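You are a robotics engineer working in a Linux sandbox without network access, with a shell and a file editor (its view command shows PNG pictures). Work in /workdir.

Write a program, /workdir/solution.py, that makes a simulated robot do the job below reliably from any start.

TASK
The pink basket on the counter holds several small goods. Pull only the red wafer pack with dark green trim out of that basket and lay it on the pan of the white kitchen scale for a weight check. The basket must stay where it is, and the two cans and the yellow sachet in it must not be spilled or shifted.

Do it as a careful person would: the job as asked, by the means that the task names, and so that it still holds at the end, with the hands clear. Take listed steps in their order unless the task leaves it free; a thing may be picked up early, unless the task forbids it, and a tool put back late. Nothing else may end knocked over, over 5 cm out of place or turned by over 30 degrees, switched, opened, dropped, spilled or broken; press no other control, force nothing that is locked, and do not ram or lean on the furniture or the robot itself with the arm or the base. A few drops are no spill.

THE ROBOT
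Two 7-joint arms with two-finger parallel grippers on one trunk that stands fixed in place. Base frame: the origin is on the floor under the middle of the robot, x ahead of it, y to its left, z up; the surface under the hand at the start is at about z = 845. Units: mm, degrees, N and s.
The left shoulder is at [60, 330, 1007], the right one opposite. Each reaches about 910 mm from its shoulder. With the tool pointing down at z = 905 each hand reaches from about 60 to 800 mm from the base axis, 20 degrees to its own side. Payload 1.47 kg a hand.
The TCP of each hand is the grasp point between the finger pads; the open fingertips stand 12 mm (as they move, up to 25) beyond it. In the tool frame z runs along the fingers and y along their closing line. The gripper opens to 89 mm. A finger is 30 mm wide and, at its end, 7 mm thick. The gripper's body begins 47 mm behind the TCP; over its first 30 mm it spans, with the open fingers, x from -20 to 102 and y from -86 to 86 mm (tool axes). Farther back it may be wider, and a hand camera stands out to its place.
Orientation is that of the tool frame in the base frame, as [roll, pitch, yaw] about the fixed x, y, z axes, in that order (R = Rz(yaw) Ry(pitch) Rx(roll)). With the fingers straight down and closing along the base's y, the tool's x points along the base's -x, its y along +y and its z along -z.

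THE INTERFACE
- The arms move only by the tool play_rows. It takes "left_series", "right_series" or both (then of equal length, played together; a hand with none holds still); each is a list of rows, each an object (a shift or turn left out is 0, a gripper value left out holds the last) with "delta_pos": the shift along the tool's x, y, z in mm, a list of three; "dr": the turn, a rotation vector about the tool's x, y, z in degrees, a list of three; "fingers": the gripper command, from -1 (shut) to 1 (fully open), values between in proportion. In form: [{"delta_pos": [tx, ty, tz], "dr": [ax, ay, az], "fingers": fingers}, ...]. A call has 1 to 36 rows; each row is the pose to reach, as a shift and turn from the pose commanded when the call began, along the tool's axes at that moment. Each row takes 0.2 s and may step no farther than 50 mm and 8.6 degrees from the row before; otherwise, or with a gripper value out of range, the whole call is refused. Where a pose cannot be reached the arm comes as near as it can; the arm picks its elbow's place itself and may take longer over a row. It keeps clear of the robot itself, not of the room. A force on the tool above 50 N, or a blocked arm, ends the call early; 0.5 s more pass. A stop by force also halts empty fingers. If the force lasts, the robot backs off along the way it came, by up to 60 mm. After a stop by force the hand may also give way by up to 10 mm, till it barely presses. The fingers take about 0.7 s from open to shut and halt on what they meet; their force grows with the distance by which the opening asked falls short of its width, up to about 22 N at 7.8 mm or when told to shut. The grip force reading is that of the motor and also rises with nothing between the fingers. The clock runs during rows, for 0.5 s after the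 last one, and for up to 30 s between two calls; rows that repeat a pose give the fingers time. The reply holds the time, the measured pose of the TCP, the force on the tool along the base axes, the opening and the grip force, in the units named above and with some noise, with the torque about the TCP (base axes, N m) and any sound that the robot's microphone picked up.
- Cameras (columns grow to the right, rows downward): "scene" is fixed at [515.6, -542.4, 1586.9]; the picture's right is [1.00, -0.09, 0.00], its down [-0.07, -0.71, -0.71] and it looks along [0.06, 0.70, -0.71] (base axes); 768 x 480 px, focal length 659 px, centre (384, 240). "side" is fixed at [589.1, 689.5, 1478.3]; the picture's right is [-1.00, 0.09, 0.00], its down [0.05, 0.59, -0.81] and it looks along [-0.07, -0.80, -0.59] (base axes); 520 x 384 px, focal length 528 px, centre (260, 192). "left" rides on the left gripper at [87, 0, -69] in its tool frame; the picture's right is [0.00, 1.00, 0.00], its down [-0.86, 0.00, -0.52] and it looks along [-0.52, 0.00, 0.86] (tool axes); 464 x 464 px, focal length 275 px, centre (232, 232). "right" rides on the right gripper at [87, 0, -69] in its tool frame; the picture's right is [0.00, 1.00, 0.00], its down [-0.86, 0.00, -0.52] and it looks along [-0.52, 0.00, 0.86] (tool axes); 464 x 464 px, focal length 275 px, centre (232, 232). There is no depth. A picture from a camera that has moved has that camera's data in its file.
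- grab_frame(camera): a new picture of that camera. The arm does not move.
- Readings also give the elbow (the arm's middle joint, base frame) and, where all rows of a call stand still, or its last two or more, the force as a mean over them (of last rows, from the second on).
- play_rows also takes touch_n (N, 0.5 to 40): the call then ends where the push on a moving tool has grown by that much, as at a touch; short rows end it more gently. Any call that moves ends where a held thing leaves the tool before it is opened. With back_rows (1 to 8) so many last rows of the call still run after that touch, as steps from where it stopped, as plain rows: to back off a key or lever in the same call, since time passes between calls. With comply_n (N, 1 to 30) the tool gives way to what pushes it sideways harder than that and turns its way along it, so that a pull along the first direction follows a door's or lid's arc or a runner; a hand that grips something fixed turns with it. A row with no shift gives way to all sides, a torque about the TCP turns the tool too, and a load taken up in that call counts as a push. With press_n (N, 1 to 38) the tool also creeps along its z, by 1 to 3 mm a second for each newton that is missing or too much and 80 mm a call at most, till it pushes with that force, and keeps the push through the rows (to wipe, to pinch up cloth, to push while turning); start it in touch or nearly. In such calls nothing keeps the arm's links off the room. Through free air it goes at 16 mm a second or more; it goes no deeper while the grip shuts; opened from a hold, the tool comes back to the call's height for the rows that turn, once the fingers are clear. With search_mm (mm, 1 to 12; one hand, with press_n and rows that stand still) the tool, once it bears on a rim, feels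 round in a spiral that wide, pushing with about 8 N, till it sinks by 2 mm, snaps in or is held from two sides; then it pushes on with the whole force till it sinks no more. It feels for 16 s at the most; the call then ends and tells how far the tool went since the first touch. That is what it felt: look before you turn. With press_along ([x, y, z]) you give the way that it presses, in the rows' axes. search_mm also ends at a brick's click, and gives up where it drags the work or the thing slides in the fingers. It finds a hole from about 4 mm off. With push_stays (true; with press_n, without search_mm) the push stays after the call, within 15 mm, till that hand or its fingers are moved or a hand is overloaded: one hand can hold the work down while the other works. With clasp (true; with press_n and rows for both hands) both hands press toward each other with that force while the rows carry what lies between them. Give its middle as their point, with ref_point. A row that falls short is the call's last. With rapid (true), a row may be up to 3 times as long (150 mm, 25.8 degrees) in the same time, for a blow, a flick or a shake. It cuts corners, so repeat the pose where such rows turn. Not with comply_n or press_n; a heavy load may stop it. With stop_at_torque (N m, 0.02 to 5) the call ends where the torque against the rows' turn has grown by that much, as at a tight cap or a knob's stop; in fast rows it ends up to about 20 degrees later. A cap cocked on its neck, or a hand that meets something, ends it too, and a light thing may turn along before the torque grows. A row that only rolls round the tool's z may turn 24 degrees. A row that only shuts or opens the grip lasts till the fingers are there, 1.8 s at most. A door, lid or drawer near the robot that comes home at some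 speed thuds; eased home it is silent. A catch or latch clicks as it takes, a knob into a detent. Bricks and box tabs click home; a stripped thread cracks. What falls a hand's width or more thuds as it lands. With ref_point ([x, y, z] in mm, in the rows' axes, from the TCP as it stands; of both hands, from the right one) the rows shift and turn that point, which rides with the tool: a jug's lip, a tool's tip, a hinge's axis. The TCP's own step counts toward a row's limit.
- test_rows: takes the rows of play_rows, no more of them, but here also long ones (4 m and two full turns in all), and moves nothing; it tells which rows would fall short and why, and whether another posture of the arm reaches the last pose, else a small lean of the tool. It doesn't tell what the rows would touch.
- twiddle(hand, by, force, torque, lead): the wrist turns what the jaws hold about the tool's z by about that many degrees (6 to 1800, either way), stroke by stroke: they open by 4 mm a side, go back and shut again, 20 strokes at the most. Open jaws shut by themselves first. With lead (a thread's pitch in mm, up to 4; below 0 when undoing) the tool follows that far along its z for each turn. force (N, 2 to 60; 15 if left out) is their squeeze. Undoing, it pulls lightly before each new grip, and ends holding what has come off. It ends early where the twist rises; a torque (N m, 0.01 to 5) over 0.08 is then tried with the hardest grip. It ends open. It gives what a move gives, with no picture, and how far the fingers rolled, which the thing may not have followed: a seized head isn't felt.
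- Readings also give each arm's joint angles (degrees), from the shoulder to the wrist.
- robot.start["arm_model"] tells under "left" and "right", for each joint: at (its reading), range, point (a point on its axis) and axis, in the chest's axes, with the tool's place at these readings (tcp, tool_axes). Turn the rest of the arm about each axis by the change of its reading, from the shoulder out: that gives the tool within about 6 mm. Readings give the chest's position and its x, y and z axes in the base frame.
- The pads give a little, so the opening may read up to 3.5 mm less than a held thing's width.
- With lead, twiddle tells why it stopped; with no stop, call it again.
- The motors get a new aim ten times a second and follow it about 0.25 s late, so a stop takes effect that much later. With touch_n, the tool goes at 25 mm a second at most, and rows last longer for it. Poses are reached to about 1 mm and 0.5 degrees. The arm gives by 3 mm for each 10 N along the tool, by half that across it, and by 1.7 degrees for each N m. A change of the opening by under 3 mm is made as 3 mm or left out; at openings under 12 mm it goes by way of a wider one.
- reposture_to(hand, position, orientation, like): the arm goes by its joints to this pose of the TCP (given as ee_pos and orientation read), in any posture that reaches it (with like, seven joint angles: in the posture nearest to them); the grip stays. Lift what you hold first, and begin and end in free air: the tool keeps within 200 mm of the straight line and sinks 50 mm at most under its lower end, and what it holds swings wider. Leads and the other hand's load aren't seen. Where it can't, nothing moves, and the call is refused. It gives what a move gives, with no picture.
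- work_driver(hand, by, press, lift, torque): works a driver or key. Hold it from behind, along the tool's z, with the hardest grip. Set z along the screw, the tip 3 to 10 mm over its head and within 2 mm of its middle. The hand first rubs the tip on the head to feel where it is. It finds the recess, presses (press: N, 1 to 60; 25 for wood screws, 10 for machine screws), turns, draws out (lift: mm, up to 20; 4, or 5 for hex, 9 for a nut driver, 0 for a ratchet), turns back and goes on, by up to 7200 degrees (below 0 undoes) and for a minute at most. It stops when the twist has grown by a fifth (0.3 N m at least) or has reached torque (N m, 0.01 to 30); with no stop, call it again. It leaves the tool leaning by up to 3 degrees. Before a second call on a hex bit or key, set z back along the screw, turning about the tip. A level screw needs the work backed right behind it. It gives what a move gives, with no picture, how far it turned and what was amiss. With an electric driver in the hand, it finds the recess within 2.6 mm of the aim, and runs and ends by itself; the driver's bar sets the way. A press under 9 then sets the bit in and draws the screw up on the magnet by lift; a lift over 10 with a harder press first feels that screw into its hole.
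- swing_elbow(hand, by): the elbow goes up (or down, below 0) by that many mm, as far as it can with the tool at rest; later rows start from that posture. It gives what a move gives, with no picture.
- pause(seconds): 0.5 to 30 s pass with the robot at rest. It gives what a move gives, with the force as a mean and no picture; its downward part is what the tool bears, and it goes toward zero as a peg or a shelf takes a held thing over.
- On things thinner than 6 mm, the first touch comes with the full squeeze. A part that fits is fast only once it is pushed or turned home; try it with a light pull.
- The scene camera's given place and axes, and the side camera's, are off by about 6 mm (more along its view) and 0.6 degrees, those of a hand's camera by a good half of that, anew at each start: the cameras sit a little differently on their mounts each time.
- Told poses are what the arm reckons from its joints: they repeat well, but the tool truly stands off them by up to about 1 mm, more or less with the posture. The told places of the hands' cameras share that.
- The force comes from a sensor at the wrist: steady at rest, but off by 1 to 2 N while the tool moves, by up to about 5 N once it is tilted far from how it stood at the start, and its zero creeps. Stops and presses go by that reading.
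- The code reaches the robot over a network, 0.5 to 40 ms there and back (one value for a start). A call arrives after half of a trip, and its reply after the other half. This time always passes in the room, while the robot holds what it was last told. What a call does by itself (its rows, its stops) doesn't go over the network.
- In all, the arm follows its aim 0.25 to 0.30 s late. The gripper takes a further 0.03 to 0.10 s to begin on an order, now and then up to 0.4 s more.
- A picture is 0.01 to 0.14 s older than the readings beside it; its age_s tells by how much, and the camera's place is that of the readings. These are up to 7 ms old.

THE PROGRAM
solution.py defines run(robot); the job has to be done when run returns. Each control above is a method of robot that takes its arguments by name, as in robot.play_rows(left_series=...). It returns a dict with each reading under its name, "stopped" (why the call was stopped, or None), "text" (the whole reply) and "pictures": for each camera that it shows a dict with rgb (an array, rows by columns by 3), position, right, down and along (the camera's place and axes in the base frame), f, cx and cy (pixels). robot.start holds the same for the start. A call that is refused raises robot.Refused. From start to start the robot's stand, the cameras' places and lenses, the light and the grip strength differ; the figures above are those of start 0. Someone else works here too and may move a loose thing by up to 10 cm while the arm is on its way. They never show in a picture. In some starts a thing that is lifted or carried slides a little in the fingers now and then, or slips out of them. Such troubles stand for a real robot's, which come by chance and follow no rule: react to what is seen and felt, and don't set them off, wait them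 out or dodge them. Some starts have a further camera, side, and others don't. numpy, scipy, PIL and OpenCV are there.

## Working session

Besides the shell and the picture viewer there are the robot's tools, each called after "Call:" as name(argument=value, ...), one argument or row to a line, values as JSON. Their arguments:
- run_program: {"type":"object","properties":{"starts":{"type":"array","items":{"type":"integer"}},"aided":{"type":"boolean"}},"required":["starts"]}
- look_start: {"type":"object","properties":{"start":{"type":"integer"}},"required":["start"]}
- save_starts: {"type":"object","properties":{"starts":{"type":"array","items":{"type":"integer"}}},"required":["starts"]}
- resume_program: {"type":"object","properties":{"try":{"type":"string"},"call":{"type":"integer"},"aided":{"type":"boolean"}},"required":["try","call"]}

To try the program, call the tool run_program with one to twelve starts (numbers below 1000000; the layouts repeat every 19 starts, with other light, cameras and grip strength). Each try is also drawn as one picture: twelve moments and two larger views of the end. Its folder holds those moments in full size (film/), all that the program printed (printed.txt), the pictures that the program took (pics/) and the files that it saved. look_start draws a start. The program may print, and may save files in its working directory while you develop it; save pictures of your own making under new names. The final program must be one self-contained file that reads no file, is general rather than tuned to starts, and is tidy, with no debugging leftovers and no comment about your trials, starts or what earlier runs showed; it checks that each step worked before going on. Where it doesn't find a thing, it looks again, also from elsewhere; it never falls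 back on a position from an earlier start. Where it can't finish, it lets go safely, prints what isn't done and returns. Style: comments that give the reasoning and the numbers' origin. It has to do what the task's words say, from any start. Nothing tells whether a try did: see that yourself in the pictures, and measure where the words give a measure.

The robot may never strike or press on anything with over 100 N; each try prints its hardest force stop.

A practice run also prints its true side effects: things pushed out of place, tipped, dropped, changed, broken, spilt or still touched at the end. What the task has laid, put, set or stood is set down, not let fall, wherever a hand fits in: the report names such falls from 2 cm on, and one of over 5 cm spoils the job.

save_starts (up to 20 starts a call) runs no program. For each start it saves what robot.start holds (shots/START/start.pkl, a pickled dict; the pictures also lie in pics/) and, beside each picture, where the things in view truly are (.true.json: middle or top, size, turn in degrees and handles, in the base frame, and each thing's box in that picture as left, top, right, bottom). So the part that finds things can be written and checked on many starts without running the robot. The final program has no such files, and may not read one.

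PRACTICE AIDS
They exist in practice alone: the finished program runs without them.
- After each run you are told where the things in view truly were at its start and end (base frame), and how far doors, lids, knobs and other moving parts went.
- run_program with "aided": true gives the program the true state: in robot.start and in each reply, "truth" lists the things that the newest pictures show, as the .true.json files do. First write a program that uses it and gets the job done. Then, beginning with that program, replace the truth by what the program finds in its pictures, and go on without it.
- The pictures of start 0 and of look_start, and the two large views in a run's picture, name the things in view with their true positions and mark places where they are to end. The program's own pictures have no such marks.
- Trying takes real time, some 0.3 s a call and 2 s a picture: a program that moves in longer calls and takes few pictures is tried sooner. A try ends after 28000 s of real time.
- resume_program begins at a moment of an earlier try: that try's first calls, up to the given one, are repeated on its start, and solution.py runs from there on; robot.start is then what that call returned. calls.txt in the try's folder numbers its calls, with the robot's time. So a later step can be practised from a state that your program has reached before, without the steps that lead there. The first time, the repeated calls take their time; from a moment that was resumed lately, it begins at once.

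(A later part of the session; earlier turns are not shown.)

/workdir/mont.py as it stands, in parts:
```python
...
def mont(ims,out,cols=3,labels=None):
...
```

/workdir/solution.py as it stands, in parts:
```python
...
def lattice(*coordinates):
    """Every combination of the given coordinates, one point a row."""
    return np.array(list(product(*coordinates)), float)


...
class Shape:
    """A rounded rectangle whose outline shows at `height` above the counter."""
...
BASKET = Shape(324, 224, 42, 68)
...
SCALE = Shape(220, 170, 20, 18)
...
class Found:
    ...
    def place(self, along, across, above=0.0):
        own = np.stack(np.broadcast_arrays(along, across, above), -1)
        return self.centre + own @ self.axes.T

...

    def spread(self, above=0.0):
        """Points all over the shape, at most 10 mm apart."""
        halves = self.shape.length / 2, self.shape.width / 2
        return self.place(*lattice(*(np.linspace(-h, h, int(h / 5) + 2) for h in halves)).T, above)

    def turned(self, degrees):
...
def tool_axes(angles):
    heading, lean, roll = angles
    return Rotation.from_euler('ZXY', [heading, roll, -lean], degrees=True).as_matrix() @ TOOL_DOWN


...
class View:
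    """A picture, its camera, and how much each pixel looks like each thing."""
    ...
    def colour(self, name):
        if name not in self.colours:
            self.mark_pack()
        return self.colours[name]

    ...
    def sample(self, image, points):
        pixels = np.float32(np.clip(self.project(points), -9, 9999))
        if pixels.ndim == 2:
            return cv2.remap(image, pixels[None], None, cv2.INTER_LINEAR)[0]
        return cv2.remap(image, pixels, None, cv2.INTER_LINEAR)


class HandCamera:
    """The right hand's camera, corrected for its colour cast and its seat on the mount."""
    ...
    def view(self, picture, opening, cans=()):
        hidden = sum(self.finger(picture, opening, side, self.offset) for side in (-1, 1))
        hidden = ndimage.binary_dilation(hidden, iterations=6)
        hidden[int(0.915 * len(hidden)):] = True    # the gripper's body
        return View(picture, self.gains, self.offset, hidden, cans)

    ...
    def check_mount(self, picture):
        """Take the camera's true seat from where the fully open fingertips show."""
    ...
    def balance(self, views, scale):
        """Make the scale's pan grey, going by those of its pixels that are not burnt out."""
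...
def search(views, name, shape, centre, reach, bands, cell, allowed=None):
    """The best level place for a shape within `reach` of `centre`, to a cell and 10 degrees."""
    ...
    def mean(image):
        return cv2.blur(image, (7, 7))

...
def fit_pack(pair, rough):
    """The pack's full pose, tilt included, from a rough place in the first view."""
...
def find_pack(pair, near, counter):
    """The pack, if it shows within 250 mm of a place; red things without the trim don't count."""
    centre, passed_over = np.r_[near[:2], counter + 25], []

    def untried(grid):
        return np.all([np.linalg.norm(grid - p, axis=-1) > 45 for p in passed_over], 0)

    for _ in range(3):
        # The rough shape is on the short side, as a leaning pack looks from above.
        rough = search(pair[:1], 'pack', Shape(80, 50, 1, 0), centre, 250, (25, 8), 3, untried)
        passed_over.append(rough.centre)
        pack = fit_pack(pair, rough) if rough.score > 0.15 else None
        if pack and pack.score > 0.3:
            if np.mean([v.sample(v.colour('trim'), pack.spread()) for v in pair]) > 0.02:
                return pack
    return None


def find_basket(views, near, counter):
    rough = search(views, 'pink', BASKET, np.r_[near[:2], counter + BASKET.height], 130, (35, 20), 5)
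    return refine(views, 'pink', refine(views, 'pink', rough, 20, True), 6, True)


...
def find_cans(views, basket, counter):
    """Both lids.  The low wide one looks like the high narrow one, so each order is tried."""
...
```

```bash
cd /workdir && sed -n 620,1000p solution.py; cat t7.py; ls runs
```

```text
@dataclass
class Drag:
    cost: float
    start: np.ndarray
    shift: np.ndarray


def pad_centre(grip):
    """The spot between the pads that should meet the pack's seam."""
    return np.array([0, 0, tip_reach(grip) - 8])


def plan_grasps(terrain, pack, grip, laying, failed=(), quick=False):
    """Ways to take the pack across its width from straight above, cheapest first.

    Each term of the cost is about 1 where a grip begins to be doubtful.
    """
    skews, rolls, openings = ((0,), (0,), (76,)) if quick else ((0, -8, 8, -16, 16), (0, -10, 10), (80, 72, 65))
    alongs = np.array([0, -12, 12] if quick else [0, -8, 8, -16, 16, -24, 24])
    grasps = []
    for opening in openings:
        sweep = hand_points(*np.linspace(opening, grip, 5))
        for way, skew, lean, roll in product((pack, pack.turned(180)), skews, range(-10, 51, 10), rolls):
            gap = (opening - PACK.width) / 2 - FINGER_HALF_WIDTH * np.tan(np.radians(abs(skew)))
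            if gap < 4:
                continue
            angles = wrist_heading(bearing(way.axes[:, 1]) - 90 + skew), lean, roll
            axes = tool_axes(angles)
            seam = way.place(alongs, 0)
            seam[:, 2] = np.maximum(seam[:, 2], terrain.ground[terrain.cells(seam)] + PACK_HALF_THICKNESS)
            tcp = seam - axes @ pad_centre(grip)
            level_lean = lean - slope(way.axes[:, 0])
            cost = ((alongs / 14) ** 2 + (skew / 10) ** 2 + (max(10 - gap, 0) / 4) ** 2
                    + (roll / 15) ** 2 + ((roll - slope(way.axes[:, 1])) / 20) ** 2
                    + min(((level_lean - laying_lean(laying, level_lean)) / 15) ** 2, 4)
                    + (max(lean - 30, 0) / 15) ** 2 + abs(angles[0] - laying[3]) / 200)
            for margin, price in terrain.MARGINS.items():
                off_ground, off_things = terrain.lowest(tcp, sweep @ axes.T, margin)
                # Aim 6 mm deep, in case the pack is lower than it looked.  Pads that
                # stay over 9 mm above the seam would ride up over the pillow.
                deepest = np.maximum(tcp[:, 2] - 6, off_things)
                z = np.maximum(deepest, off_ground)
                short = z - tcp[:, 2]
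                total = cost + price + (np.maximum(short - 3, 0) / 3) ** 2
                grasps += [Grasp(total[i], np.r_[tcp[i, :2], z[i], angles], opening, margin,
                                 deepest[i], level_lean) for i in np.flatnonzero(short < 9)]
    for grasp in grasps:    # what has failed once is put back behind its alternatives
        grasp.cost += sum(1.5 * np.exp(-np.sum(((grasp.pose - pose) / 15) ** 2)) for pose in failed)
    return sorted(grasps, key=lambda grasp: grasp.cost)


def laying_lean(laying, level_lean):
    """As near to level as the arm's reach allows, and with the hand still well up."""
    return np.clip(level_lean, laying[4], max(laying[4], 38))


def plan_slides(terrain, pack, grip, laying):
    """(cost, shift) for each free slide over the ground after which the pack can be gripped."""
    ground = terrain.ground[terrain.cells(pack.centre)]
    flat = Found(PACK, np.r_[pack.centre[:2], ground + PACK_HALF_THICKNESS],
                 yaw_axes(bearing(pack.axes[:, 1]) - 90))
    in_the_way = np.maximum(terrain.things, terrain.ground) > ground + 5

    def overlap(shift):
        return in_the_way[terrain.cells(flat.spread() + shift)].mean()

    slides = []
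    for heading in range(0, 360, 15):
        for distance in range(15, 76, 10):
            shift = yaw_axes(heading)[:, 0] * distance
            if max(overlap(shift), overlap(shift * (1 - 5 / distance))) > overlap(0):
                break
            grasps = plan_grasps(terrain, replace(flat, centre=flat.centre + shift), grip, laying, quick=True)
            if grasps:
                slides.append((grasps[0].cost + distance / 80 + 15 * overlap(shift), shift))
    return sorted(slides, key=lambda slide: slide[0])


def plan_drags(terrain, pack, grip, laying, failed):
    """Ways to press the shut fingertips on the pack and slide it clear, cheapest first."""
    hand = hand_points(0)
    spots = pack.place(*lattice((0, -15, 15, -30, 30), (0, -10, 10)).T)
    arms = (spots - pack.centre) * [1, 1, 0]
    # 6 mm off the ground the tips sit in a dent of their own, with about 2 N.
    spots[:, 2] = terrain.ground[terrain.cells(spots)] + 6
    drags = []
    for cost, shift in plan_slides(terrain, pack, grip, laying)[:8]:
        # Drawn from off its middle or pushed from behind it, the pack would swing round.
        way = unit(shift)
        cost = cost + (np.cross(arms, way)[:, 2] / 15) ** 2 + (np.minimum(arms @ way, 0) / 25) ** 2
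        for turn, lean, roll in product(range(0, 360, 90), (10, 25), (0, -12, 12, -24, 24)):
            angles = wrist_heading(bearing(pack.axes[:, 1]) + turn), lean, roll
            offsets = hand @ tool_axes(angles).T
            tcp = spots - offsets[offsets[:, 2] < offsets[:, 2].min() + 4].mean(0)
            tcp[:, 2] = spots[:, 2] - offsets[:, 2].min()
            track = tcp + np.linspace(0, 1, 6)[:, None, None] * shift
            for margin, price in terrain.MARGINS.items():
                clear = np.max(terrain.lowest(track, offsets, margin), (0, 1)) <= tcp[:, 2]
                total = cost + price + (roll / 40) ** 2 + abs(angles[0] - laying[3]) / 200
                drags += [Drag(total[i], np.r_[tcp[i], angles], shift) for i in np.flatnonzero(clear)]
    for drag in drags:
        drag.cost += sum(1.5 * np.exp(-np.sum(((drag.start - pose) / 15) ** 2)) for pose in failed)
    return sorted(drags, key=lambda drag: drag.cost)


# ------------------------------------------------------------------- the job

class Job:
    ROUNDS = 14
    # The pack is a soft pouch that gives no force to go by: it holds once pinched to
    # under half its width.  The crease stays, so each new grip has to be narrower.
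    GRIPS = (22, 15, 9, 4, 0)
    OVERVIEW, CLOSE_UP = 455, 325   # camera heights above the counter
    BASELINE = 80

    def __init__(self, robot):
        self.robot, self.arm, self.camera = robot, Arm(robot, 'right'), HandCamera(robot)
        self.counter = NOMINAL_COUNTER
        self.basket = self.scale = self.sachet = self.terrain = None
        self.cans, self.clutter = (), np.zeros((0, 3))
        self.grips_made, self.gripping, self.failed = 0, False, []

    # -- moving and looking

    def go_over(self, pose, opening):
        """Up, across and down to a pose with an empty hand."""
        here = self.arm.pose
        points = hand_points(self.arm.opening, opening)
        safe = self.terrain.clear_height(here, pose, points) + 15 if self.terrain else here[2]
        if here[2] < safe - 1 and not self.arm.move(at_height(here, safe), step=20):
            return False
        return self.arm.move(at_height(pose, max(pose[2], safe)), pose, opening=opening)

    def look(self):
        return self.camera.view(self.camera.grab(), self.arm.opening, self.cans)

    def look_down(self, target, height):
        """A stereo pair from over a place, or from as near to it as the arm reaches."""
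        angles = bearing(target - SHOULDER), CAMERA_LEAN, 0
        axes = tool_axes(angles)
        over = np.r_[np.r_[target[:2], self.counter + height] - axes @ CAMERA_AT, angles]
        # A little way back keeps the target in the half of the picture above the fingers.
        for back in range(30, 280, 40):
            middle = shifted(over, -back * yaw_axes(angles[0])[:, 0])
            poses = [shifted(middle, side * self.BASELINE / 2 * axes[:, 1]) for side in (1, -1)]
            if self.terrain:
                safe = self.terrain.clear_height(*poses, hand_points(FULLY_OPEN)) + 15
                poses = [at_height(pose, max(pose[2], safe)) for pose in poses]
            if self.arm.reaches(*poses):
                break
        pictures = []
        for pose in poses:
            if not self.go_over(pose, FULLY_OPEN):
                return None
            pictures.append(self.camera.grab())
            self.camera.check_mount(pictures[-1])
        return pictures

    def views(self, pictures, cans=()):
        return [self.camera.view(picture, FULLY_OPEN, cans) for picture in pictures]

    def map_terrain(self):
        goods = [*self.cans, self.sachet]
        self.terrain = Terrain(self.counter, self.basket, self.scale, goods, self.clutter)

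    # -- finding things

    def park_left_arm(self):
        """Out to its own side, where the right arm need not give way to it."""
        left = Arm(self.robot, 'left')
        if not left.move(np.r_[300, 450, max(left.pose[2], 1180), left.pose[3:]]):
            raise GiveUp('the left arm could not be moved aside')

    def survey(self):
        """Find the basket and the scale roughly, then closely from above."""
        middle = np.array([550.0, 0.0, self.counter])   # of the counter within the arms' reach
        views = [View(picture) for picture in self.robot.start['pictures'].values()]
        for aside in (None, 0, -250, 250):
            if aside is not None:
                views = self.views(self.look_down(middle + [0, aside, 0], self.OVERVIEW) or [])
                views.append(View(self.robot.grab_frame(camera='scene')['pictures']['scene']))
            basket = search(views, 'pink', BASKET, middle + [0, 0, 55], 500, (25, 25), 8)
            scale = search(views, 'white', SCALE, middle + [0, 0, SCALE.height], 500, (85, 20), 8)
            if basket.score > 0.15 and scale.score > 0.35 and self.survey_closely(basket, scale):
                return
        raise GiveUp('the basket, its goods and the scale were not all found')

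    def survey_closely(self, basket, scale):
        overview = self.look_down((basket.centre + 2 * scale.centre) / 3, self.OVERVIEW)
        close_up = overview and self.look_down(basket.centre, self.CLOSE_UP)
        if not close_up:
            return False
        self.camera.balance(self.views(overview), scale)
        overview, close_up = self.views(overview), self.views(close_up)
        basket = find_basket(close_up, basket.centre, self.counter)
        counter = basket.centre[2] - BASKET.height
        scale = facing_from_display(overview, find_scale(overview, scale.centre, counter))
        cans = find_cans(overview + close_up, basket, counter)
        sachet = find_sachet(close_up, basket, counter)
        print(f'Scores: basket {basket.score:.2f} scale {scale.score:.2f} cans {[round(c.score, 2) for c in cans]} sachet {sachet.score:.2f}')  # DEV
        if min(basket.score, scale.score) < 0.45 or min(t.score for t in (*cans, sachet)) < 0.35:
            return False
        self.counter, self.basket, self.scale, self.cans, self.sachet = counter, basket, scale, cans, sachet
        self.clutter = find_clutter(overview, counter)
        self.map_terrain()
        print(f'Basket at {basket}; scale at {scale}.')
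        return True

    def follow_scale(self, views):
        scale = find_scale(views, self.scale.centre, self.counter)
        if scale.score > 0.5:
            self.scale = max(scale, scale.turned(180), key=lambda s: s.axes[:, 0] @ self.scale.axes[:, 0])

    def follow_basket(self, views):
        """Loose things may have been moved; what does not show well keeps its place."""
        basket = find_basket(views, self.basket.centre, self.counter)
        if basket.score > 0.55:
            self.basket = basket
        cans = find_cans(views, self.basket, self.counter)
        if min(can.score for can in cans) > 0.6:
            self.cans = cans
        sachet = find_sachet(views, self.basket, self.counter)
        if sachet.score > 0.45:
            self.sachet = sachet

    def locate_pack(self, near):
        """Look down where the pack should be, then from all round and higher up."""
        spots = [(near, self.CLOSE_UP)]
        spots += [(near + 120 * yaw_axes(turn)[:, 0], self.CLOSE_UP) for turn in (0, 180, 90, 270)]
        spots += [(thing.centre, self.OVERVIEW) for thing in (self.basket, self.scale)]
        for spot, height in spots:
            for last in (False, True):
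                pictures = self.look_down(spot, height)
                if not pictures:
                    break
                views = self.views(pictures)
                self.follow_basket(views)
                self.follow_scale(views)
                self.map_terrain()
                # The second try is for a pack that lies on or against a can.
                pack = (find_pack(self.views(pictures, self.cans), spot, self.counter)
                        or find_pack(views, spot, self.counter))
                if not pack:
                    break
                if last or (height == self.CLOSE_UP and np.linalg.norm((pack.centre - spot)[:2]) < 90):
                    return pack
                spot, height = pack.centre, self.CLOSE_UP   # far off the middle it is measured poorly
        raise GiveUp('the wafer pack was not found')

    def pack_shift(self, pack):
        """How far the pack is off its place in a new picture, or None if it has been moved."""
        now = refine([self.look()], 'pack', pack, 28)
        shift = now.centre - pack.centre
        print(f'  recheck {shift.round(1)} turn {np.degrees(np.arccos(min(1, now.axes[:, 0] @ pack.axes[:, 0]))):.0f} score {now.score:.2f}')  # DEV
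        # Camera error gives a few mm; the fit along the pack is the looser one.
        along, across, _ = np.abs(shift @ pack.axes)
        if now.score > 0.2 and along < 15 and across < 9 and now.axes[:, 0] @ pack.axes[:, 0] > 0.975:
            return shift * [1, 1, 0]
        return None

    def holds_pack(self, pose):
        """Step to a pose: the print of a held pack stands still in the hand's pictures."""
        before = self.look()
        self.arm.move(pose, step=15)
        after = self.look()
        both = np.minimum(before.colour('pack'), after.colour('pack')) > 0.3
        both = ndimage.binary_erosion(both, iterations=2)
        both[:, np.abs(np.arange(both.shape[1]) - before.middle[0]) > 0.4 * before.f] = False
        if both.sum() < 600:    # a twentieth of what shows of a pack that is held level
            print(f'  held? area {both.sum()}')  # DEV
            return False
        a, b = ((v.rgb - cv2.blur(v.rgb, (25, 25)))[both].ravel() for v in (before, after))
        print(f'  held? area {both.sum()} corr {unit(a) @ unit(b):.2f}')  # DEV
        return unit(a) @ unit(b) > 0.5

    def still_holds_pack(self):
        """Asked twice, to and fro, since a pack that slides just then fails the first time."""
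        here = self.arm.pose
        aside = shifted(here, 12 * tool_axes(here[3:])[:, 1] * [1, 1, 0])
        self.gripping = self.holds_pack(aside) or self.holds_pack(here)
        return self.gripping

    # -- handling the pack

    def laying_pose(self):
        """Over the pan, in line with the scale, leaning no more than the reach calls for."""
        pan = self.scale.place(*PAN_AT)
        outward = bearing(pan - SHOULDER)
        off_axis = (bearing(self.scale.axes[:, 0]) - outward + 45) % 90 - 45
        for lean in range(10, 46, 3):
            low = np.r_[pan[:2], pan[2] + 25, outward + np.clip(off_axis, -25, 25), lean, 0]
            if self.arm.reaches(low, shifted(low, [0, 0, 110])):
                return low + [0, 0, 0, 0, 3, 0]     # a little more, so as not to work at full stretch
        raise GiveUp('the pan is out of reach')

    def first_in_reach(self, plans, pose_of):
        out_of_reach = []
        for plan in plans:
            pose = pose_of(plan)
            if len(out_of_reach) < 25 and all(np.abs(pose - p)[3:].max() > 9 for p in out_of_reach):
                if self.arm.reaches(shifted(pose, [0, 0, 90]), pose):
                    return plan
                out_of_reach.append(pose)
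        return None

    def drag(self, pack, drag):
        hover = at_height(drag.start, max(drag.start[2] + pack.spread()[:, 2].max() - self.counter + 10,
                                          self.terrain.clear_height(drag.start, drag.start, hand_points(0))))
        self.failed.append(drag.start)  # once it has worked, the pack is no longer there
        if not self.go_over(hover, 0):
            return
        self.arm.feel(drag.start, step=3)
        # Higher up, the touch was not the flattened pack but something else.
        if self.arm.pose[2] < drag.start[2] + 12:
            self.arm.feel(shifted(self.arm.pose, drag.shift), step=4, touch=6)

    def pick(self, pack, grasp, grip):
        """Come down on the pack and pinch it; returns the pack's points in the tool frame."""
        pose, axes = grasp.pose, tool_axes(grasp.pose[3:])
        points = hand_points(grasp.opening)
        offsets = points @ axes.T
        over_pack = pack.centre[2] + PACK_HALF_THICKNESS + 10 - offsets[:, 2].min()
        hover = max(over_pack, pose[2] + 15, self.terrain.clear_height(pose, pose, points))
        shift = self.pack_shift(pack) if self.go_over(at_height(pose, hover), grasp.opening) else None
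        if shift is None:
            print('The pack is not where it was.')
            return None
        # From this near the camera errs least, so the aim is put right by what it sees.
        pack, pose = replace(pack, centre=pack.centre + shift), shifted(pose, shift)
        self.arm.move(at_height(pose, hover))
        # The tips advance as they shut: feel for the ground, then leave them that room.
        room = (tip_reach(grip) - tip_reach(grasp.opening)) * -axes[2, 2] + 1.5
        _, off_things = self.terrain.lowest(grasp.pose, offsets, grasp.margin)
        touched = self.arm.feel(at_height(pose, max(pose[2] - room - 6, off_things)))
        height = self.arm.pose[2] + room
        height = max(height if touched else min(height, pose[2]), grasp.deepest)
        print(f'  touched {touched} height {height:.1f} planned {pose[2]:.1f}')  # DEV
        if height > pose[2] + 6:
            print('The hand met something above the pack.')
            return None
        self.arm.move(at_height(pose, height))
        if self.pack_shift(pack) is None:
            print('The pack is no longer between the fingers.')
            return None
        self.arm.set_fingers(grip)
        self.grips_made, self.gripping = self.grips_made + 1, True
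        return (pack.spread(-PACK_HALF_THICKNESS) - self.arm.pose[:3]) @ axes

    def carry(self, *path):
        """Follow a path with the pack; after a stop, go on only if it is still held."""
        for pose in path:
            if not self.arm.move(pose, step=20):
                if not self.still_holds_pack():
                    return False
                if not self.arm.move(pose, step=20):
                    raise GiveUp('the way to the pan is blocked')
        return True

    def take_to_pan(self, load, laying):
        """Carry the gripped pack to just above the pan; tells whether it is still held."""
        hand, here = hand_points(self.arm.opening), self.arm.pose

        def over_pan(gap):
            axes = tool_axes(laying[3:])
            pan = self.scale.place(*PAN_AT)
            place = pan - axes @ load.mean(0)
            return np.r_[place[:2], pan[2] + gap - (np.vstack([hand, load]) @ axes[2]).min(), laying[3:]]

        path = []
        if self.basket.distance(here[:3]) > 0:  # it may lie under the rim's overhang
            here = shifted(here, 20 * unit((over_pan(0) - here)[:3] * [1, 1, 0]) + [0, 0, 10])
            path.append(here)
        # It turns where it was lifted, and crosses the rim end first: should it slip,
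        # its sides stay free for the fingers.  25 mm more allow for its ends' sag.
        turned = np.r_[here[:3], laying[3:]]
        points = np.vstack([hand, load + 25 * tool_axes(laying[3:])[2] * -1])
        height = max(here[2] + 30, self.terrain.clear_height(here, turned, points),
                     self.terrain.clear_height(turned, over_pan(0), points))
        if not (self.carry(*path, at_height(here, height)) and self.still_holds_pack()):
            return False
from solution import *
import solution as S
import pickle,time,sys
np.set_printoptions(precision=1,suppress=True)
print([round(float(tip_reach(w)),1) for w in (89,76,20,0)])
for s in map(int,sys.argv[1:]):
    L=pickle.load(open(f'runs/007_start{s}/log.pkl','rb'))
    T=L[9][3]; t0=time.time()
    g=lambda tag:[e[2] for e in L if e[0]==tag and e[1]=='right']
    cam=HandCamera(None)
    for p in g('scale')+g('pack'): cam.check_mount(p)
    V=[View(e[2]) for e in L if e[0]=='start']; mid=np.array([550,0,845.])
    b=search(V,'pink',BASKET,mid+[0,0,55],500,(25,25),8); sc=search(V,'white',SCALE,mid+[0,0,18],500,(85,20),8)
    vs=lambda P,c=():[cam.view(p,89,c) for p in P]
    cam.balance(vs(g('scale')),sc)
    ov,cu=vs(g('scale')),vs(g('pack'))
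    r=(round(b.score,2),round(sc.score,2))
    b=find_basket(cu,b.centre,845); counter=b.centre[2]-68
    sc=facing_from_display(ov,find_scale(ov,sc.centre,counter)); cans=find_cans(ov+cu,b,counter); sa=find_sachet(cu,b,counter)
    e=lambda f,n:f"{(f.centre[:2]-T[n]['centre'][:2])} {f.score:.2f}"
    cans.sort(key=lambda c:c.shape.height)
    print(s,r,cam.offset,'counter',round(counter,1),'B',e(b,'pink basket'),'S',e(sc,'kitchen scale'),round(bearing(sc.axes[:,0])),'cans',e(cans[0],'liver spread can'),e(cans[1],'meat loaf can'),'sa',e(sa,'mango drink sachet'),round(time.time()-t0,1))
    t0=time.time(); cl=find_clutter(ov,counter); ter=Terrain(counter,b,sc,[*cans,sa],cl); t1=time.time()-t0
    laying=np.r_[sc.place(18,0),0,28,0]
    for tag in ('pack','fallen'):
        t0=time.time()
        tp=[e_ for e_ in L if e_[0]==tag][0][3]['wafer pack']['centre']
        p=find_pack(vs(g(tag),cans),np.array(tp)+[20,-20,0],counter); t2=time.time()-t0; t0=time.time()
        if p is None: print('   NONE'); continue
        G=plan_grasps(ter,p,22,laying); t3=time.time()-t0; t0=time.time()
        k=G[0] if G else None
        print('  ',tag,p.centre-tp,round(p.score,2),'|',len(G),k and (round(float(k.cost),1),k.pose-[*tp[:2],0,0,0,0],k.opening,k.margin,round(k.level_lean)),f't {t1:.1f} {t2:.1f} {t3:.1f}')
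        if k is None or k.cost>2.5:
            D=plan_drags(ter,p,22,laying,[]); d=D[0] if D else None
            print('      drag',d and (round(float(d.cost),1),d.start-[*tp[:2],0,0,0,0],d.shift),round(time.time()-t0,1))
    im=np.uint8(np.clip(np.maximum(ter.things,ter.ground)-counter,0,220)/220*255)[::-1,::-1]
    cv2.imwrite(f'/tmp/ter{s}.png',cv2.applyColorMap(im,cv2.COLORMAP_TURBO))
002_start0
003_start0
004_start0
005_start1
005_start10
005_start11
005_start12
005_start2
005_start3
005_start4
005_start5
005_start6
005_start7
005_start8
005_start9
006_start1
007_start13
007_start14
007_start15
007_start16
007_start17
007_start18
007_start19
007_start20
007_start21
007_start22
007_start23
007_start24
008_start14
008_start15
008_start17
008_start21
008_start23
009_start15
010_start17
011_start0
```

```bash
cd /workdir && sed -n 1000,1090p solution.py; cat common.py mont.py; cat view7.py
```

```text
            return False
        if not self.carry(at_height(turned, height), at_height(over_pan(0), height)):
            return False
        self.follow_scale([self.look()])
        return self.carry(at_height(over_pan(0), height), over_pan(16)) and self.still_holds_pack() \
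            and self.carry(over_pan(16))

    def set_down(self):
        """Lower the pack till the fingertips touch, then let go; tells whether they did touch."""
        reach = (hand_points(self.arm.opening) @ tool_axes(self.arm.pose[3:])[2]).min()
        touched = self.arm.feel(at_height(self.arm.pose, self.counter - 8 - reach))
        self.arm.move(shifted(self.arm.pose, [0, 0, 2]))
        self.arm.set_fingers(PACK.width + 17)
        self.gripping = False
        return touched

    def lies_on_pan(self, pack):
        """Level, on the pan's middle (it is 146 by 140) and nowhere over the scale's edge."""
        off = pack.centre - self.scale.place(*PAN_AT)
        return (np.linalg.norm(off[:2]) < 28 and off[2] < 25 and pack.axes[2, 2] > 0.9
                and self.scale.distance(pack.spread()).max() < 0)

    def work_on(self, pack):
        """One round; tells whether it ended with the pack set down."""
        grip = self.GRIPS[min(self.grips_made, len(self.GRIPS) - 1)]
        laying = self.laying_pose()
        grasps = plan_grasps(self.terrain, pack, grip, laying, self.failed)
        grasp = self.first_in_reach(grasps, lambda plan: plan.pose)
        print('  grasp', grasp, 'laying', laying.round())  # DEV
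        detour = 1.5    # what a drag costs beyond the grasp that follows it
        if grasp is None or grasp.cost > detour + 1:
            drags = plan_drags(self.terrain, pack, grip, laying, self.failed)
            drag = self.first_in_reach(drags, lambda plan: plan.start)
            print('  drag', drag)  # DEV
            if drag and (grasp is None or drag.cost + detour < grasp.cost):
                print('Sliding the pack to where the fingers fit round it.')
                self.drag(pack, drag)
                return False
        if grasp is None:
            raise GiveUp('the fingers do not fit round the pack where it lies')
        load = self.pick(pack, grasp, grip)
        if load is None:
            self.failed.append(grasp.pose)
            return False
        laying[4] = laying_lean(laying, grasp.level_lean)
        if not self.take_to_pan(load, laying):
            print('The pack has left the fingers.')
            return False
        return self.set_down()

    def do(self):
        self.park_left_arm()
        self.survey()
        near, set_down = self.basket.centre, False
        for _ in range(self.ROUNDS):
            pack = self.locate_pack(near)
            print(f'Wafer pack at {pack}.')
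            print(f'  pitch {slope(pack.axes[:, 0]):.0f} roll {slope(pack.axes[:, 1]):.0f} score {pack.score:.2f}')  # DEV
            # A pack that fell onto the pan is taken up again and set down properly.
            if set_down and self.lies_on_pan(pack):
                return
            set_down = self.work_on(pack)
            near = self.arm.pose[:3]
        raise GiveUp('it would not stay in the fingers or on the pan')

    def withdraw(self):
        """Put down whatever is held, and leave the hand open and well above everything."""
        if self.gripping:
            self.set_down()
        here = self.arm.pose
        self.arm.move(at_height(here, max(here[2], self.counter + 220)), step=20)
        self.arm.set_fingers(FULLY_OPEN)


def run(robot):
    job = Job(robot)
    try:
        job.do()
        print('Done: the wafer pack lies on the pan of the scale.')
    except (GiveUp, robot.Refused) as why:
        print(f'Not done: the wafer pack is not laid on the pan ({why}).')
    job.withdraw()
import json,glob,pickle,os
import numpy as np
def truth(s):
    out={}
    for f in sorted(glob.glob(f'shots/{s}/pics/*.true.json')):
        for t in json.load(open(f))['things']:
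            key=t['name']
            if key in out and out[key].get('centre')!=t.get('centre'): key=key+str(t.get('centre'))
            out.setdefault(key,t)
    return out
def start(s): return pickle.load(open(f'shots/{s}/start.pkl','rb'))
import sys,pickle
from PIL import Image,ImageDraw
def mont(ims,out,cols=3,labels=None):
    w=max(i.width for i in ims);h=max(i.height for i in ims)
    rows=(len(ims)+cols-1)//cols
    W=Image.new('RGB',(w*cols,h*rows))
    for i,im in enumerate(ims):
        im=im.copy()
        if labels: ImageDraw.Draw(im).text((4,4),labels[i],fill=(0,255,255))
        W.paste(im,(w*(i%cols),h*(i//cols)))
    W.save(out)
if __name__=='__main__':
    out=sys.argv[1]; cols=int(sys.argv[2]); fs=sys.argv[3:]
    mont([Image.open(f).convert('RGB') for f in fs],out,cols,[f[-30:] for f in fs])
import pickle,sys
from PIL import Image
from mont import mont
s=int(sys.argv[1])
L=pickle.load(open(f'runs/007_start{s}/log.pkl','rb'))
ims=[];lab=[]
for tag,cam,p,T,r in L:
    if cam=='right' and tag!='start':
        ims.append(Image.fromarray(p['rgb'])); lab.append(f"{tag}")
    print(tag,cam,T['wafer pack'].get('centre'))
mont(ims,f'/tmp/v{s}.png',4,lab)
print(L[-1][4]); print({k:v for k,v in L[-2][2].items() if k!='rgb'})
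```

```bash
cd /workdir && cat > t8.py <<'E'
from solution import *
import solution as S
import pickle,time,sys
from PIL import Image
from mont import mont
np.set_printoptions(precision=2,suppress=True)
ims=[];lab=[]
for s in map(int,sys.argv[1:]):
    L=pickle.load(open(f'runs/007_start{s}/log.pkl','rb'))
    g=lambda tag:[e[2] for e in L if e[0]==tag and e[1]=='right']
    cam=HandCamera(None)
    for p in g('scale')+g('pack'): cam.check_mount(p)
    V=[View(e[2]) for e in L if e[0]=='start']; mid=np.array([550,0,845.])
    b=search(V,'pink',BASKET,mid+[0,0,55],500,(25,25),8); sc=search(V,'white',SCALE,mid+[0,0,18],500,(85,20),8)
    vs=lambda P,c=():[cam.view(p,89,c) for p in P]
    cam.balance(vs(g('scale')),sc)
    ov,cu=vs(g('scale')),vs(g('pack'))
    b=find_basket(cu,b.centre,845); counter=b.centre[2]-68
    cans=find_cans(ov+cu,b,counter)
    for tag in ('pack','fallen'):
        tp=np.array([e_ for e_ in L if e_[0]==tag][0][3]['wafer pack']['centre'])
        pair=vs(g(tag),cans)
        rough = search(pair[:1], 'pack', Shape(80, 50, 1, 0), np.r_[tp[:2],counter+25], 250, (25, 8), 3)
        p=fit_pack(pair,rough)
        print(s,tag,tp,'rough',rough.centre-tp,round(rough.score,2),p and (p.centre-tp,round(p.score,2),np.mean([v.sample(v.colour('trim'), p.spread()) for v in pair]).round(3)))
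        if tag=='fallen' and s in (19,24):
            v=pair[0]
            ims+=[Image.fromarray(np.uint8(np.clip(v.rgb,0,1)*255)),Image.fromarray(np.uint8(np.dstack([v.colour('pack'),v.colour('trim'),v.colour('red')])*255))]
mont(ims,'/tmp/f8.png',2)
E
timeout 500 python3 t8.py 13 14 15 16 17 18 19 20 21 22 23 24
```

```text
13 pack [505.  18. 859.] rough [ -3.   -12.    11.79] 0.67 (array([ 1.1 , -3.33, -2.23]), 0.78, np.float32(0.039))
13 fallen [657. -39. 871.] rough [ 9.    0.   -0.21] 0.53 (array([10.11, -1.39, -2.89]), 0.49, np.float32(0.029))
14 pack [505.  18. 859.] rough [ -3.   -12.    10.71] 0.67 (array([-0.36, -5.7 , -0.34]), 0.75, np.float32(0.045))
14 fallen [505.   8. 858.] rough [ -3.   -12.    11.71] 0.54 (array([ 0.48, -4.08, -0.89]), 0.61, np.float32(0.03))
15 pack [505.  18. 859.] rough [-3.   -9.   12.41] 0.65 (array([-1.66, -2.5 ,  2.  ]), 0.77, np.float32(0.04))
15 fallen [551.  25. 858.] rough [-3.   -9.   13.41] 0.66 (array([-1.13, -1.51,  1.76]), 0.76, np.float32(0.039))
16 pack [505.  18. 859.] rough [-3.   -6.   12.78] 0.64 (array([-0.14,  1.35, -3.72]), 0.76, np.float32(0.044))
16 fallen [581.  -7. 880.] rough [ 0.    0.   -8.22] 0.59 (array([-0.98,  0.8 , -2.63]), 0.71, np.float32(0.035))
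17 pack [505.  18. 859.] rough [-3.  -9.  12.4] 0.64 (array([-1.24, -2.33,  1.04]), 0.79, np.float32(0.044))
17 fallen [541.  28. 858.] rough [-3.  -9.  13.4] 0.65 (array([-0.9 , -2.21,  0.98]), 0.77, np.float32(0.055))
18 pack [505.  18. 859.] rough [ 0.   -9.   12.26] 0.65 (array([ 1.53, -1.85,  2.55]), 0.74, np.float32(0.041))
18 fallen [592.  -8. 890.] rough [  9.    -3.   -18.74] 0.59 (array([ 0.1 , -2.94,  2.16]), 0.63, np.float32(0.033))
19 pack [505.  68. 859.] rough [ 0.   -9.   11.68] 0.67 (array([ 1.8 , -1.86,  2.89]), 0.74, np.float32(0.034))
19 fallen [547.  45. 858.] rough [ 9.    3.   12.68] 0.6 (array([ 4.18,  0.66, -5.87]), 0.73, np.float32(0.015))
20 pack [455.  18. 859.] rough [-3.   -9.   10.97] 0.68 (array([-0.67, -0.45,  0.02]), 0.73, np.float32(0.036))
20 fallen [603. -20. 883.] rough [  3.     9.   -13.03] 0.46 (array([0.48, 1.39, 0.54]), 0.45, np.float32(0.074))
21 pack [505.  18. 859.] rough [-3.   -9.   11.75] 0.64 (array([-1.05, -1.67, -0.3 ]), 0.76, np.float32(0.04))
21 fallen [506.   2. 859.] rough [-3.   -9.   11.75] 0.55 (array([-0.24, -0.01, -1.  ]), 0.68, np.float32(0.031))
22 pack [505.  68. 859.] rough [ 0.   -9.   11.51] 0.62 (array([ 0.72, -2.77,  3.29]), 0.75, np.float32(0.04))
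22 fallen [654.  29. 883.] rough [  9.     9.   -12.49] 0.45 (array([ 7.59, 12.15,  3.99]), 0.42, np.float32(0.062))
23 pack [455.  18. 859.] rough [-3.   -9.   12.04] 0.68 (array([ 0.21, -0.13, -0.02]), 0.74, np.float32(0.035))
23 fallen [487.  25. 858.] rough [-3.   -9.   13.04] 0.56 (array([0.16, 0.44, 0.51]), 0.66, np.float32(0.033))
24 pack [505.  18. 859.] rough [ -3.   -12.    10.93] 0.67 (array([ 0.1 , -5.51, -0.43]), 0.78, np.float32(0.041))
24 fallen [538.  -2. 858.] rough [ 6.    0.   11.93] 0.62 (array([ 0.68, -4.25, -1.06]), 0.71, np.float32(0.011))
```

View /tmp/f8.png

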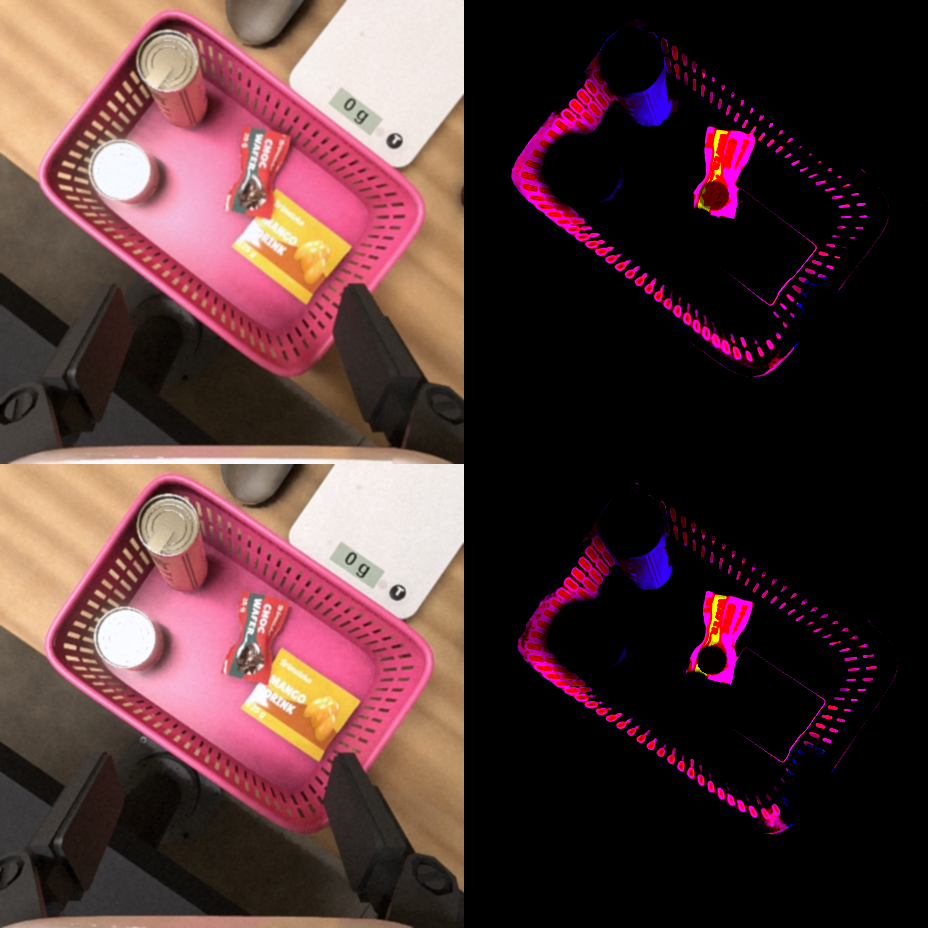

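```bash
cd /workdir && python3 - <<'E'
s=open('solution.py').read()
s=s.replace('''    def spread(self, above=0.0):
        """Points all over the shape, at most 10 mm apart."""
        halves = self.shape.length / 2, self.shape.width / 2
        return self.place(*lattice(*(np.linspace(-h, h, int(h / 5) + 2) for h in halves)).T, above)
''','''    def spread(self, above=0.0, apart=10):
        """Points all over the shape."""
        sizes = self.shape.length, self.shape.width
        ticks = (np.linspace(-size / 2, size / 2, int(size / apart) + 2) for size in sizes)
        return self.place(*lattice(*ticks).T, above)
''')
s=s.replace('''        if pack and pack.score > 0.3:
            if np.mean([v.sample(v.colour('trim'), pack.spread()) for v in pair]) > 0.02:
                return pack
''','''        if pack:
            trim = np.mean([v.sample(v.colour('trim'), pack.spread(apart=2)) for v in pair])
            if pack.score > (0.3 if trim > 0.02 else 0.55):
                return pack
''')
s=s.replace('''"""The pack, if it shows within 250 mm of a place; red things without the trim don't count."""''','''"""The pack, if it shows within 250 mm of a place.

    Where glare or a fold hides its trim, its outline has to match all the better.
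    """''')
s=s.replace("points = np.vstack([hand, load + 25 * tool_axes(laying[3:])[2] * -1])","points = np.vstack([hand, load + [0, 0, 25]])")
open('solution.py','w').write(s)
E
sed -i 's/p.spread())/p.spread(apart=2))/' t8.py; timeout 500 python3 t8.py 19 24 22 13
```

```text
19 pack [505.  68. 859.] rough [ 0.   -9.   11.68] 0.67 (array([ 1.8 , -1.86,  2.89]), 0.74, np.float32(0.053))
19 fallen [547.  45. 858.] rough [ 9.    3.   12.68] 0.6 (array([ 4.18,  0.66, -5.87]), 0.73, np.float32(0.056))
24 pack [505.  18. 859.] rough [ -3.   -12.    10.93] 0.67 (array([ 0.1 , -5.51, -0.43]), 0.78, np.float32(0.071))
24 fallen [538.  -2. 858.] rough [ 6.    0.   11.93] 0.62 (array([ 0.68, -4.25, -1.06]), 0.71, np.float32(0.059))
22 pack [505.  68. 859.] rough [ 0.   -9.   11.51] 0.62 (array([ 0.72, -2.77,  3.29]), 0.75, np.float32(0.069))
22 fallen [654.  29. 883.] rough [  9.     9.   -12.49] 0.45 (array([ 7.59, 12.15,  3.99]), 0.42, np.float32(0.075))
13 pack [505.  18. 859.] rough [ -3.   -12.    11.79] 0.67 (array([ 1.1 , -3.33, -2.23]), 0.78, np.float32(0.084))
13 fallen [657. -39. 871.] rough [ 9.    0.   -0.21] 0.53 (array([10.11, -1.39, -2.89]), 0.49, np.float32(0.062))
```

Call:
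run_program(
  starts=[25],
)

```text
start 25: the program ran to its end; ended at 76 s after 54 calls; force stops 0; side effects: none; picture: runs/012_start25/film.png
truly, at the start (base frame, mm): wafer pack middle [505.0, 68.0, 859.0], turned -90.0 degrees; kitchen scale pan top [773.0, 0.0, 863.0], turned -90.0 degrees; liver spread can middle [455.0, 160.0, 867.0], turned -90.0 degrees; mango drink sachet middle [505.0, -38.0, 853.0], turned -90.0 degrees; meat loaf can middle [560.0, 163.0, 891.0], turned -90.0 degrees; pink basket middle [505.0, 50.0, 879.0], turned -90.0 degrees; fish sauce cap middle [690.0, -180.0, 1011.0], turned -50.0 degrees; soy sauce cap middle [680.0, -265.0, 1033.0], turned -160.0 degrees; refill bottle cap middle [700.0, 275.0, 1033.0], turned -90.0 degrees; fish sauce bottle middle [690.0, -180.0, 930.0], turned -50.0 degrees; soy sauce bottle middle [680.0, -265.0, 942.0], turned -160.0 degrees; soy sauce cap middle [695.0, -350.0, 1033.0], turned 70.0 degrees; kitchen scale tare button middle [669.0, -55.0, 864.0], slid to -0.0 (shut 0.0, open 2.0); empty refill bottle middle [700.0, 275.0, 942.0], turned -90.0 degrees; soy sauce bottle middle [695.0, -350.0, 942.0], turned 70.0 degrees; soy sauce cap middle [685.0, -430.0, 1033.0], turned 25.0 degrees
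truly, at the end (base frame, mm): wafer pack middle [775.0, -1.0, 872.0]; kitchen scale pan top [773.0, 0.0, 863.0], turned -90.0 degrees; liver spread can middle [455.0, 160.0, 867.0], turned -90.0 degrees; mango drink sachet middle [505.0, -38.0, 853.0], turned -90.0 degrees; meat loaf can middle [560.0, 163.0, 891.0], turned -90.0 degrees; pink basket middle [505.0, 50.0, 879.0], turned -90.0 degrees; fish sauce cap middle [690.0, -180.0, 1011.0], turned -50.0 degrees; kitchen scale tare button middle [669.0, -55.0, 864.0], slid to -0.0 (shut 0.0, open 2.0); kitchen scale middle [755.0, 0.0, 854.0], turned -90.0 degrees; fish sauce bottle middle [690.0, -180.0, 930.0], turned -50.0 degrees; refill bottle cap middle [700.0, 275.0, 1033.0], turned -90.0 degrees; soy sauce cap middle [680.0, -265.0, 1033.0], turned -160.0 degrees; rice scoop middle [770.0, 160.0, 866.0], turned 2.0 degrees; empty refill bottle middle [700.0, 275.0, 942.0], turned -90.0 degrees; soy sauce bottle middle [680.0, -265.0, 942.0], turned -160.0 degrees; sponge middle [860.0, -135.0, 861.0], turned 0.0 degrees
truly, parts that move: kitchen scale tare button slides from 0 (shut) to 2 (open) mm: -0 at the start, -0 to -0 on the way, -0 at the end
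Scores: basket 0.80 scale 0.75 cans [0.81, 0.82] sachet 0.68
Basket at [504.0, 47.0, 914.0], turned 90 degrees; scale at [754.0, -3.0, 864.0], turned 0 degrees.
Wafer pack at [504.0, 63.0, 863.0], turned 91 degrees.
  pitch 1 roll -2 score 0.72
  grasp Grasp(cost=np.float64(0.4582324955592141), pose=array([504.53219432,  54.56884366, 880.21642288,  90.71946813,
        30.        ,   0.        ]), opening=80, margin=10, deepest=np.float64(871.4275264607484), level_lean=np.float64(29.296411782801513)) laying [772.  -2. 889.   0.  28.   0.]
  recheck [0.8 3.  0.1] turn 0 score 0.93
  touched True height 879.5 planned 880.2
  recheck [-0.  0. -0.] turn 1 score 0.92
  held? area 4767 corr 0.96
  held? area 6892 corr 0.94
Wafer pack at [775.0, -4.0, 875.0], turned 175 degrees.
  pitch 0 roll -6 score 0.54
Done: the wafer pack lies on the pan of the scale.
```

View /workdir/runs/012_start25/film.png

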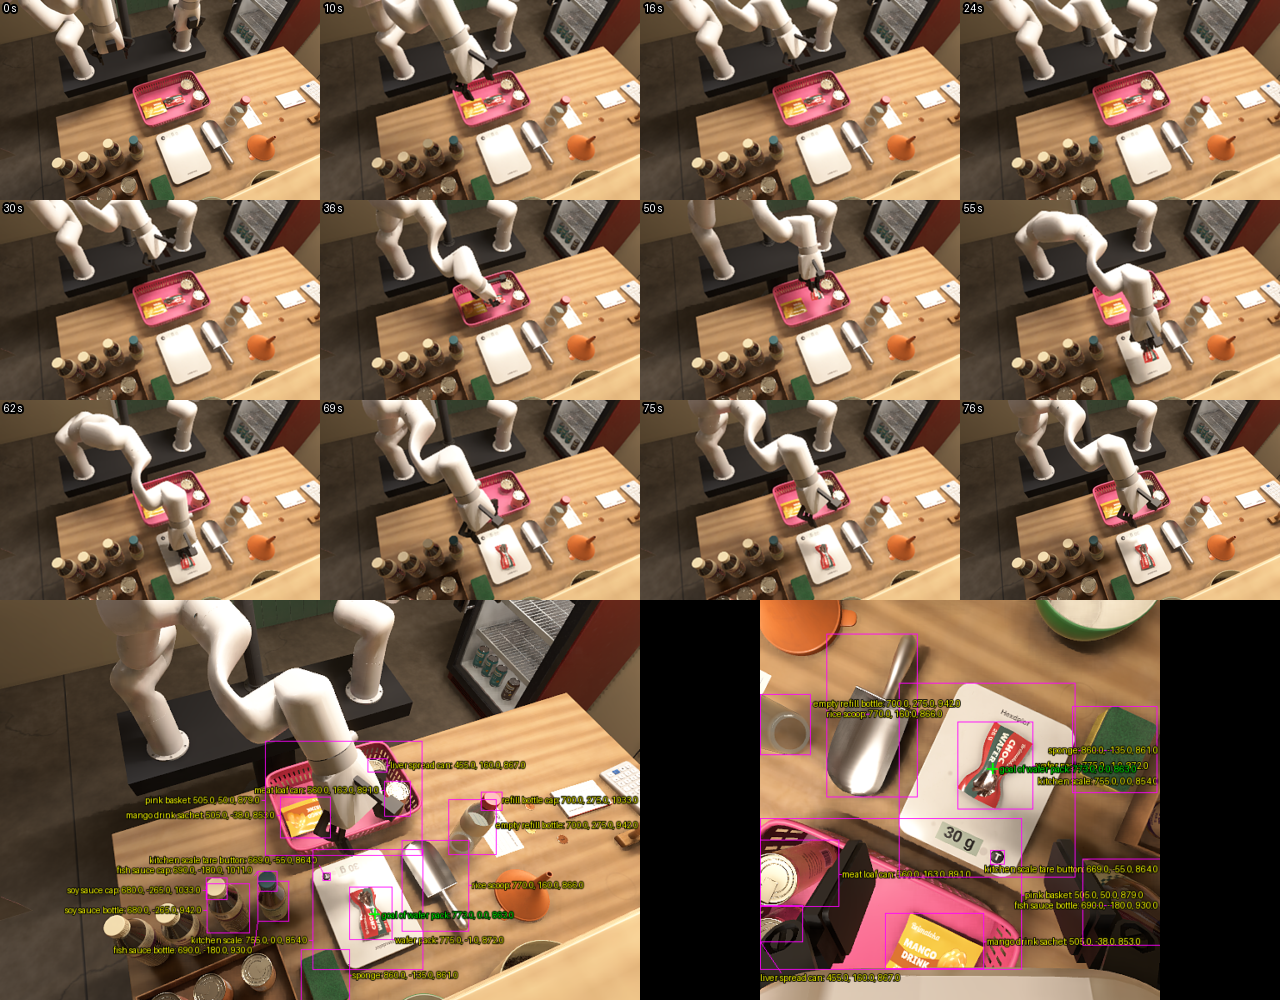

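```bash
cd /workdir; cat runs/012_start25/calls.txt | cut -c1-150; ls runs/012_start25/pics | tr '\n' ' '
```

```text
1 3.0 s play_rows
2 4.1 s test_rows
3 10.1 s play_rows
4 10.1 s grab_frame
5 11.9 s play_rows
6 11.9 s grab_frame
7 12.1 s test_rows
8 14.6 s play_rows
9 14.7 s grab_frame
10 16.4 s play_rows
11 16.4 s grab_frame
12 23.9 s test_rows
13 25.5 s play_rows
14 25.6 s grab_frame
15 27.3 s play_rows
16 27.3 s grab_frame
17 30.2 s test_rows
18 30.2 s test_rows
19 30.2 s test_rows
20 30.3 s test_rows
21 30.3 s test_rows
22 30.3 s test_rows
23 32.4 s test_rows
24 35.0 s play_rows
25 35.0 s grab_frame
26 36.4 s play_rows
27 40.9 s play_rows
28 41.8 s play_rows
29 41.9 s grab_frame
30 43.6 s play_rows
31 45.6 s play_rows
32 45.6 s grab_frame
33 46.7 s play_rows
34 46.7 s grab_frame
35 50.2 s play_rows
36 53.8 s play_rows
37 53.8 s grab_frame
38 55.3 s play_rows
39 57.0 s play_rows
40 57.1 s grab_frame
41 58.1 s play_rows
42 58.1 s grab_frame
43 59.4 s play_rows
44 62.1 s play_rows
45 63.0 s play_rows
46 64.2 s play_rows
47 64.3 s test_rows
48 66.8 s play_rows
49 68.5 s play_rows
50 68.6 s grab_frame
51 70.2 s play_rows
52 70.3 s grab_frame
53 74.8 s play_rows
54 75.6 s play_rows
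000_left.json 000_left.png 000_right.json 000_right.png 000_scene.json 000_scene.png 000_side.json 000_side.png 005_right.json 005_right.png 007_right.json 007_right.png 010_right.json 010_right.png 013_right.json 013_right.png 017_right.json 017_right.png 019_right.json 019_right.png 029_right.json 029_right.png 035_right.json 035_right.png 038_right.json 038_right.png 040_right.json 040_right.png 044_right.json 044_right.png 048_right.json 048_right.png 050_right.json 050_right.png 060_right.json 060_right.png 062_right.json 062_right.png 
```

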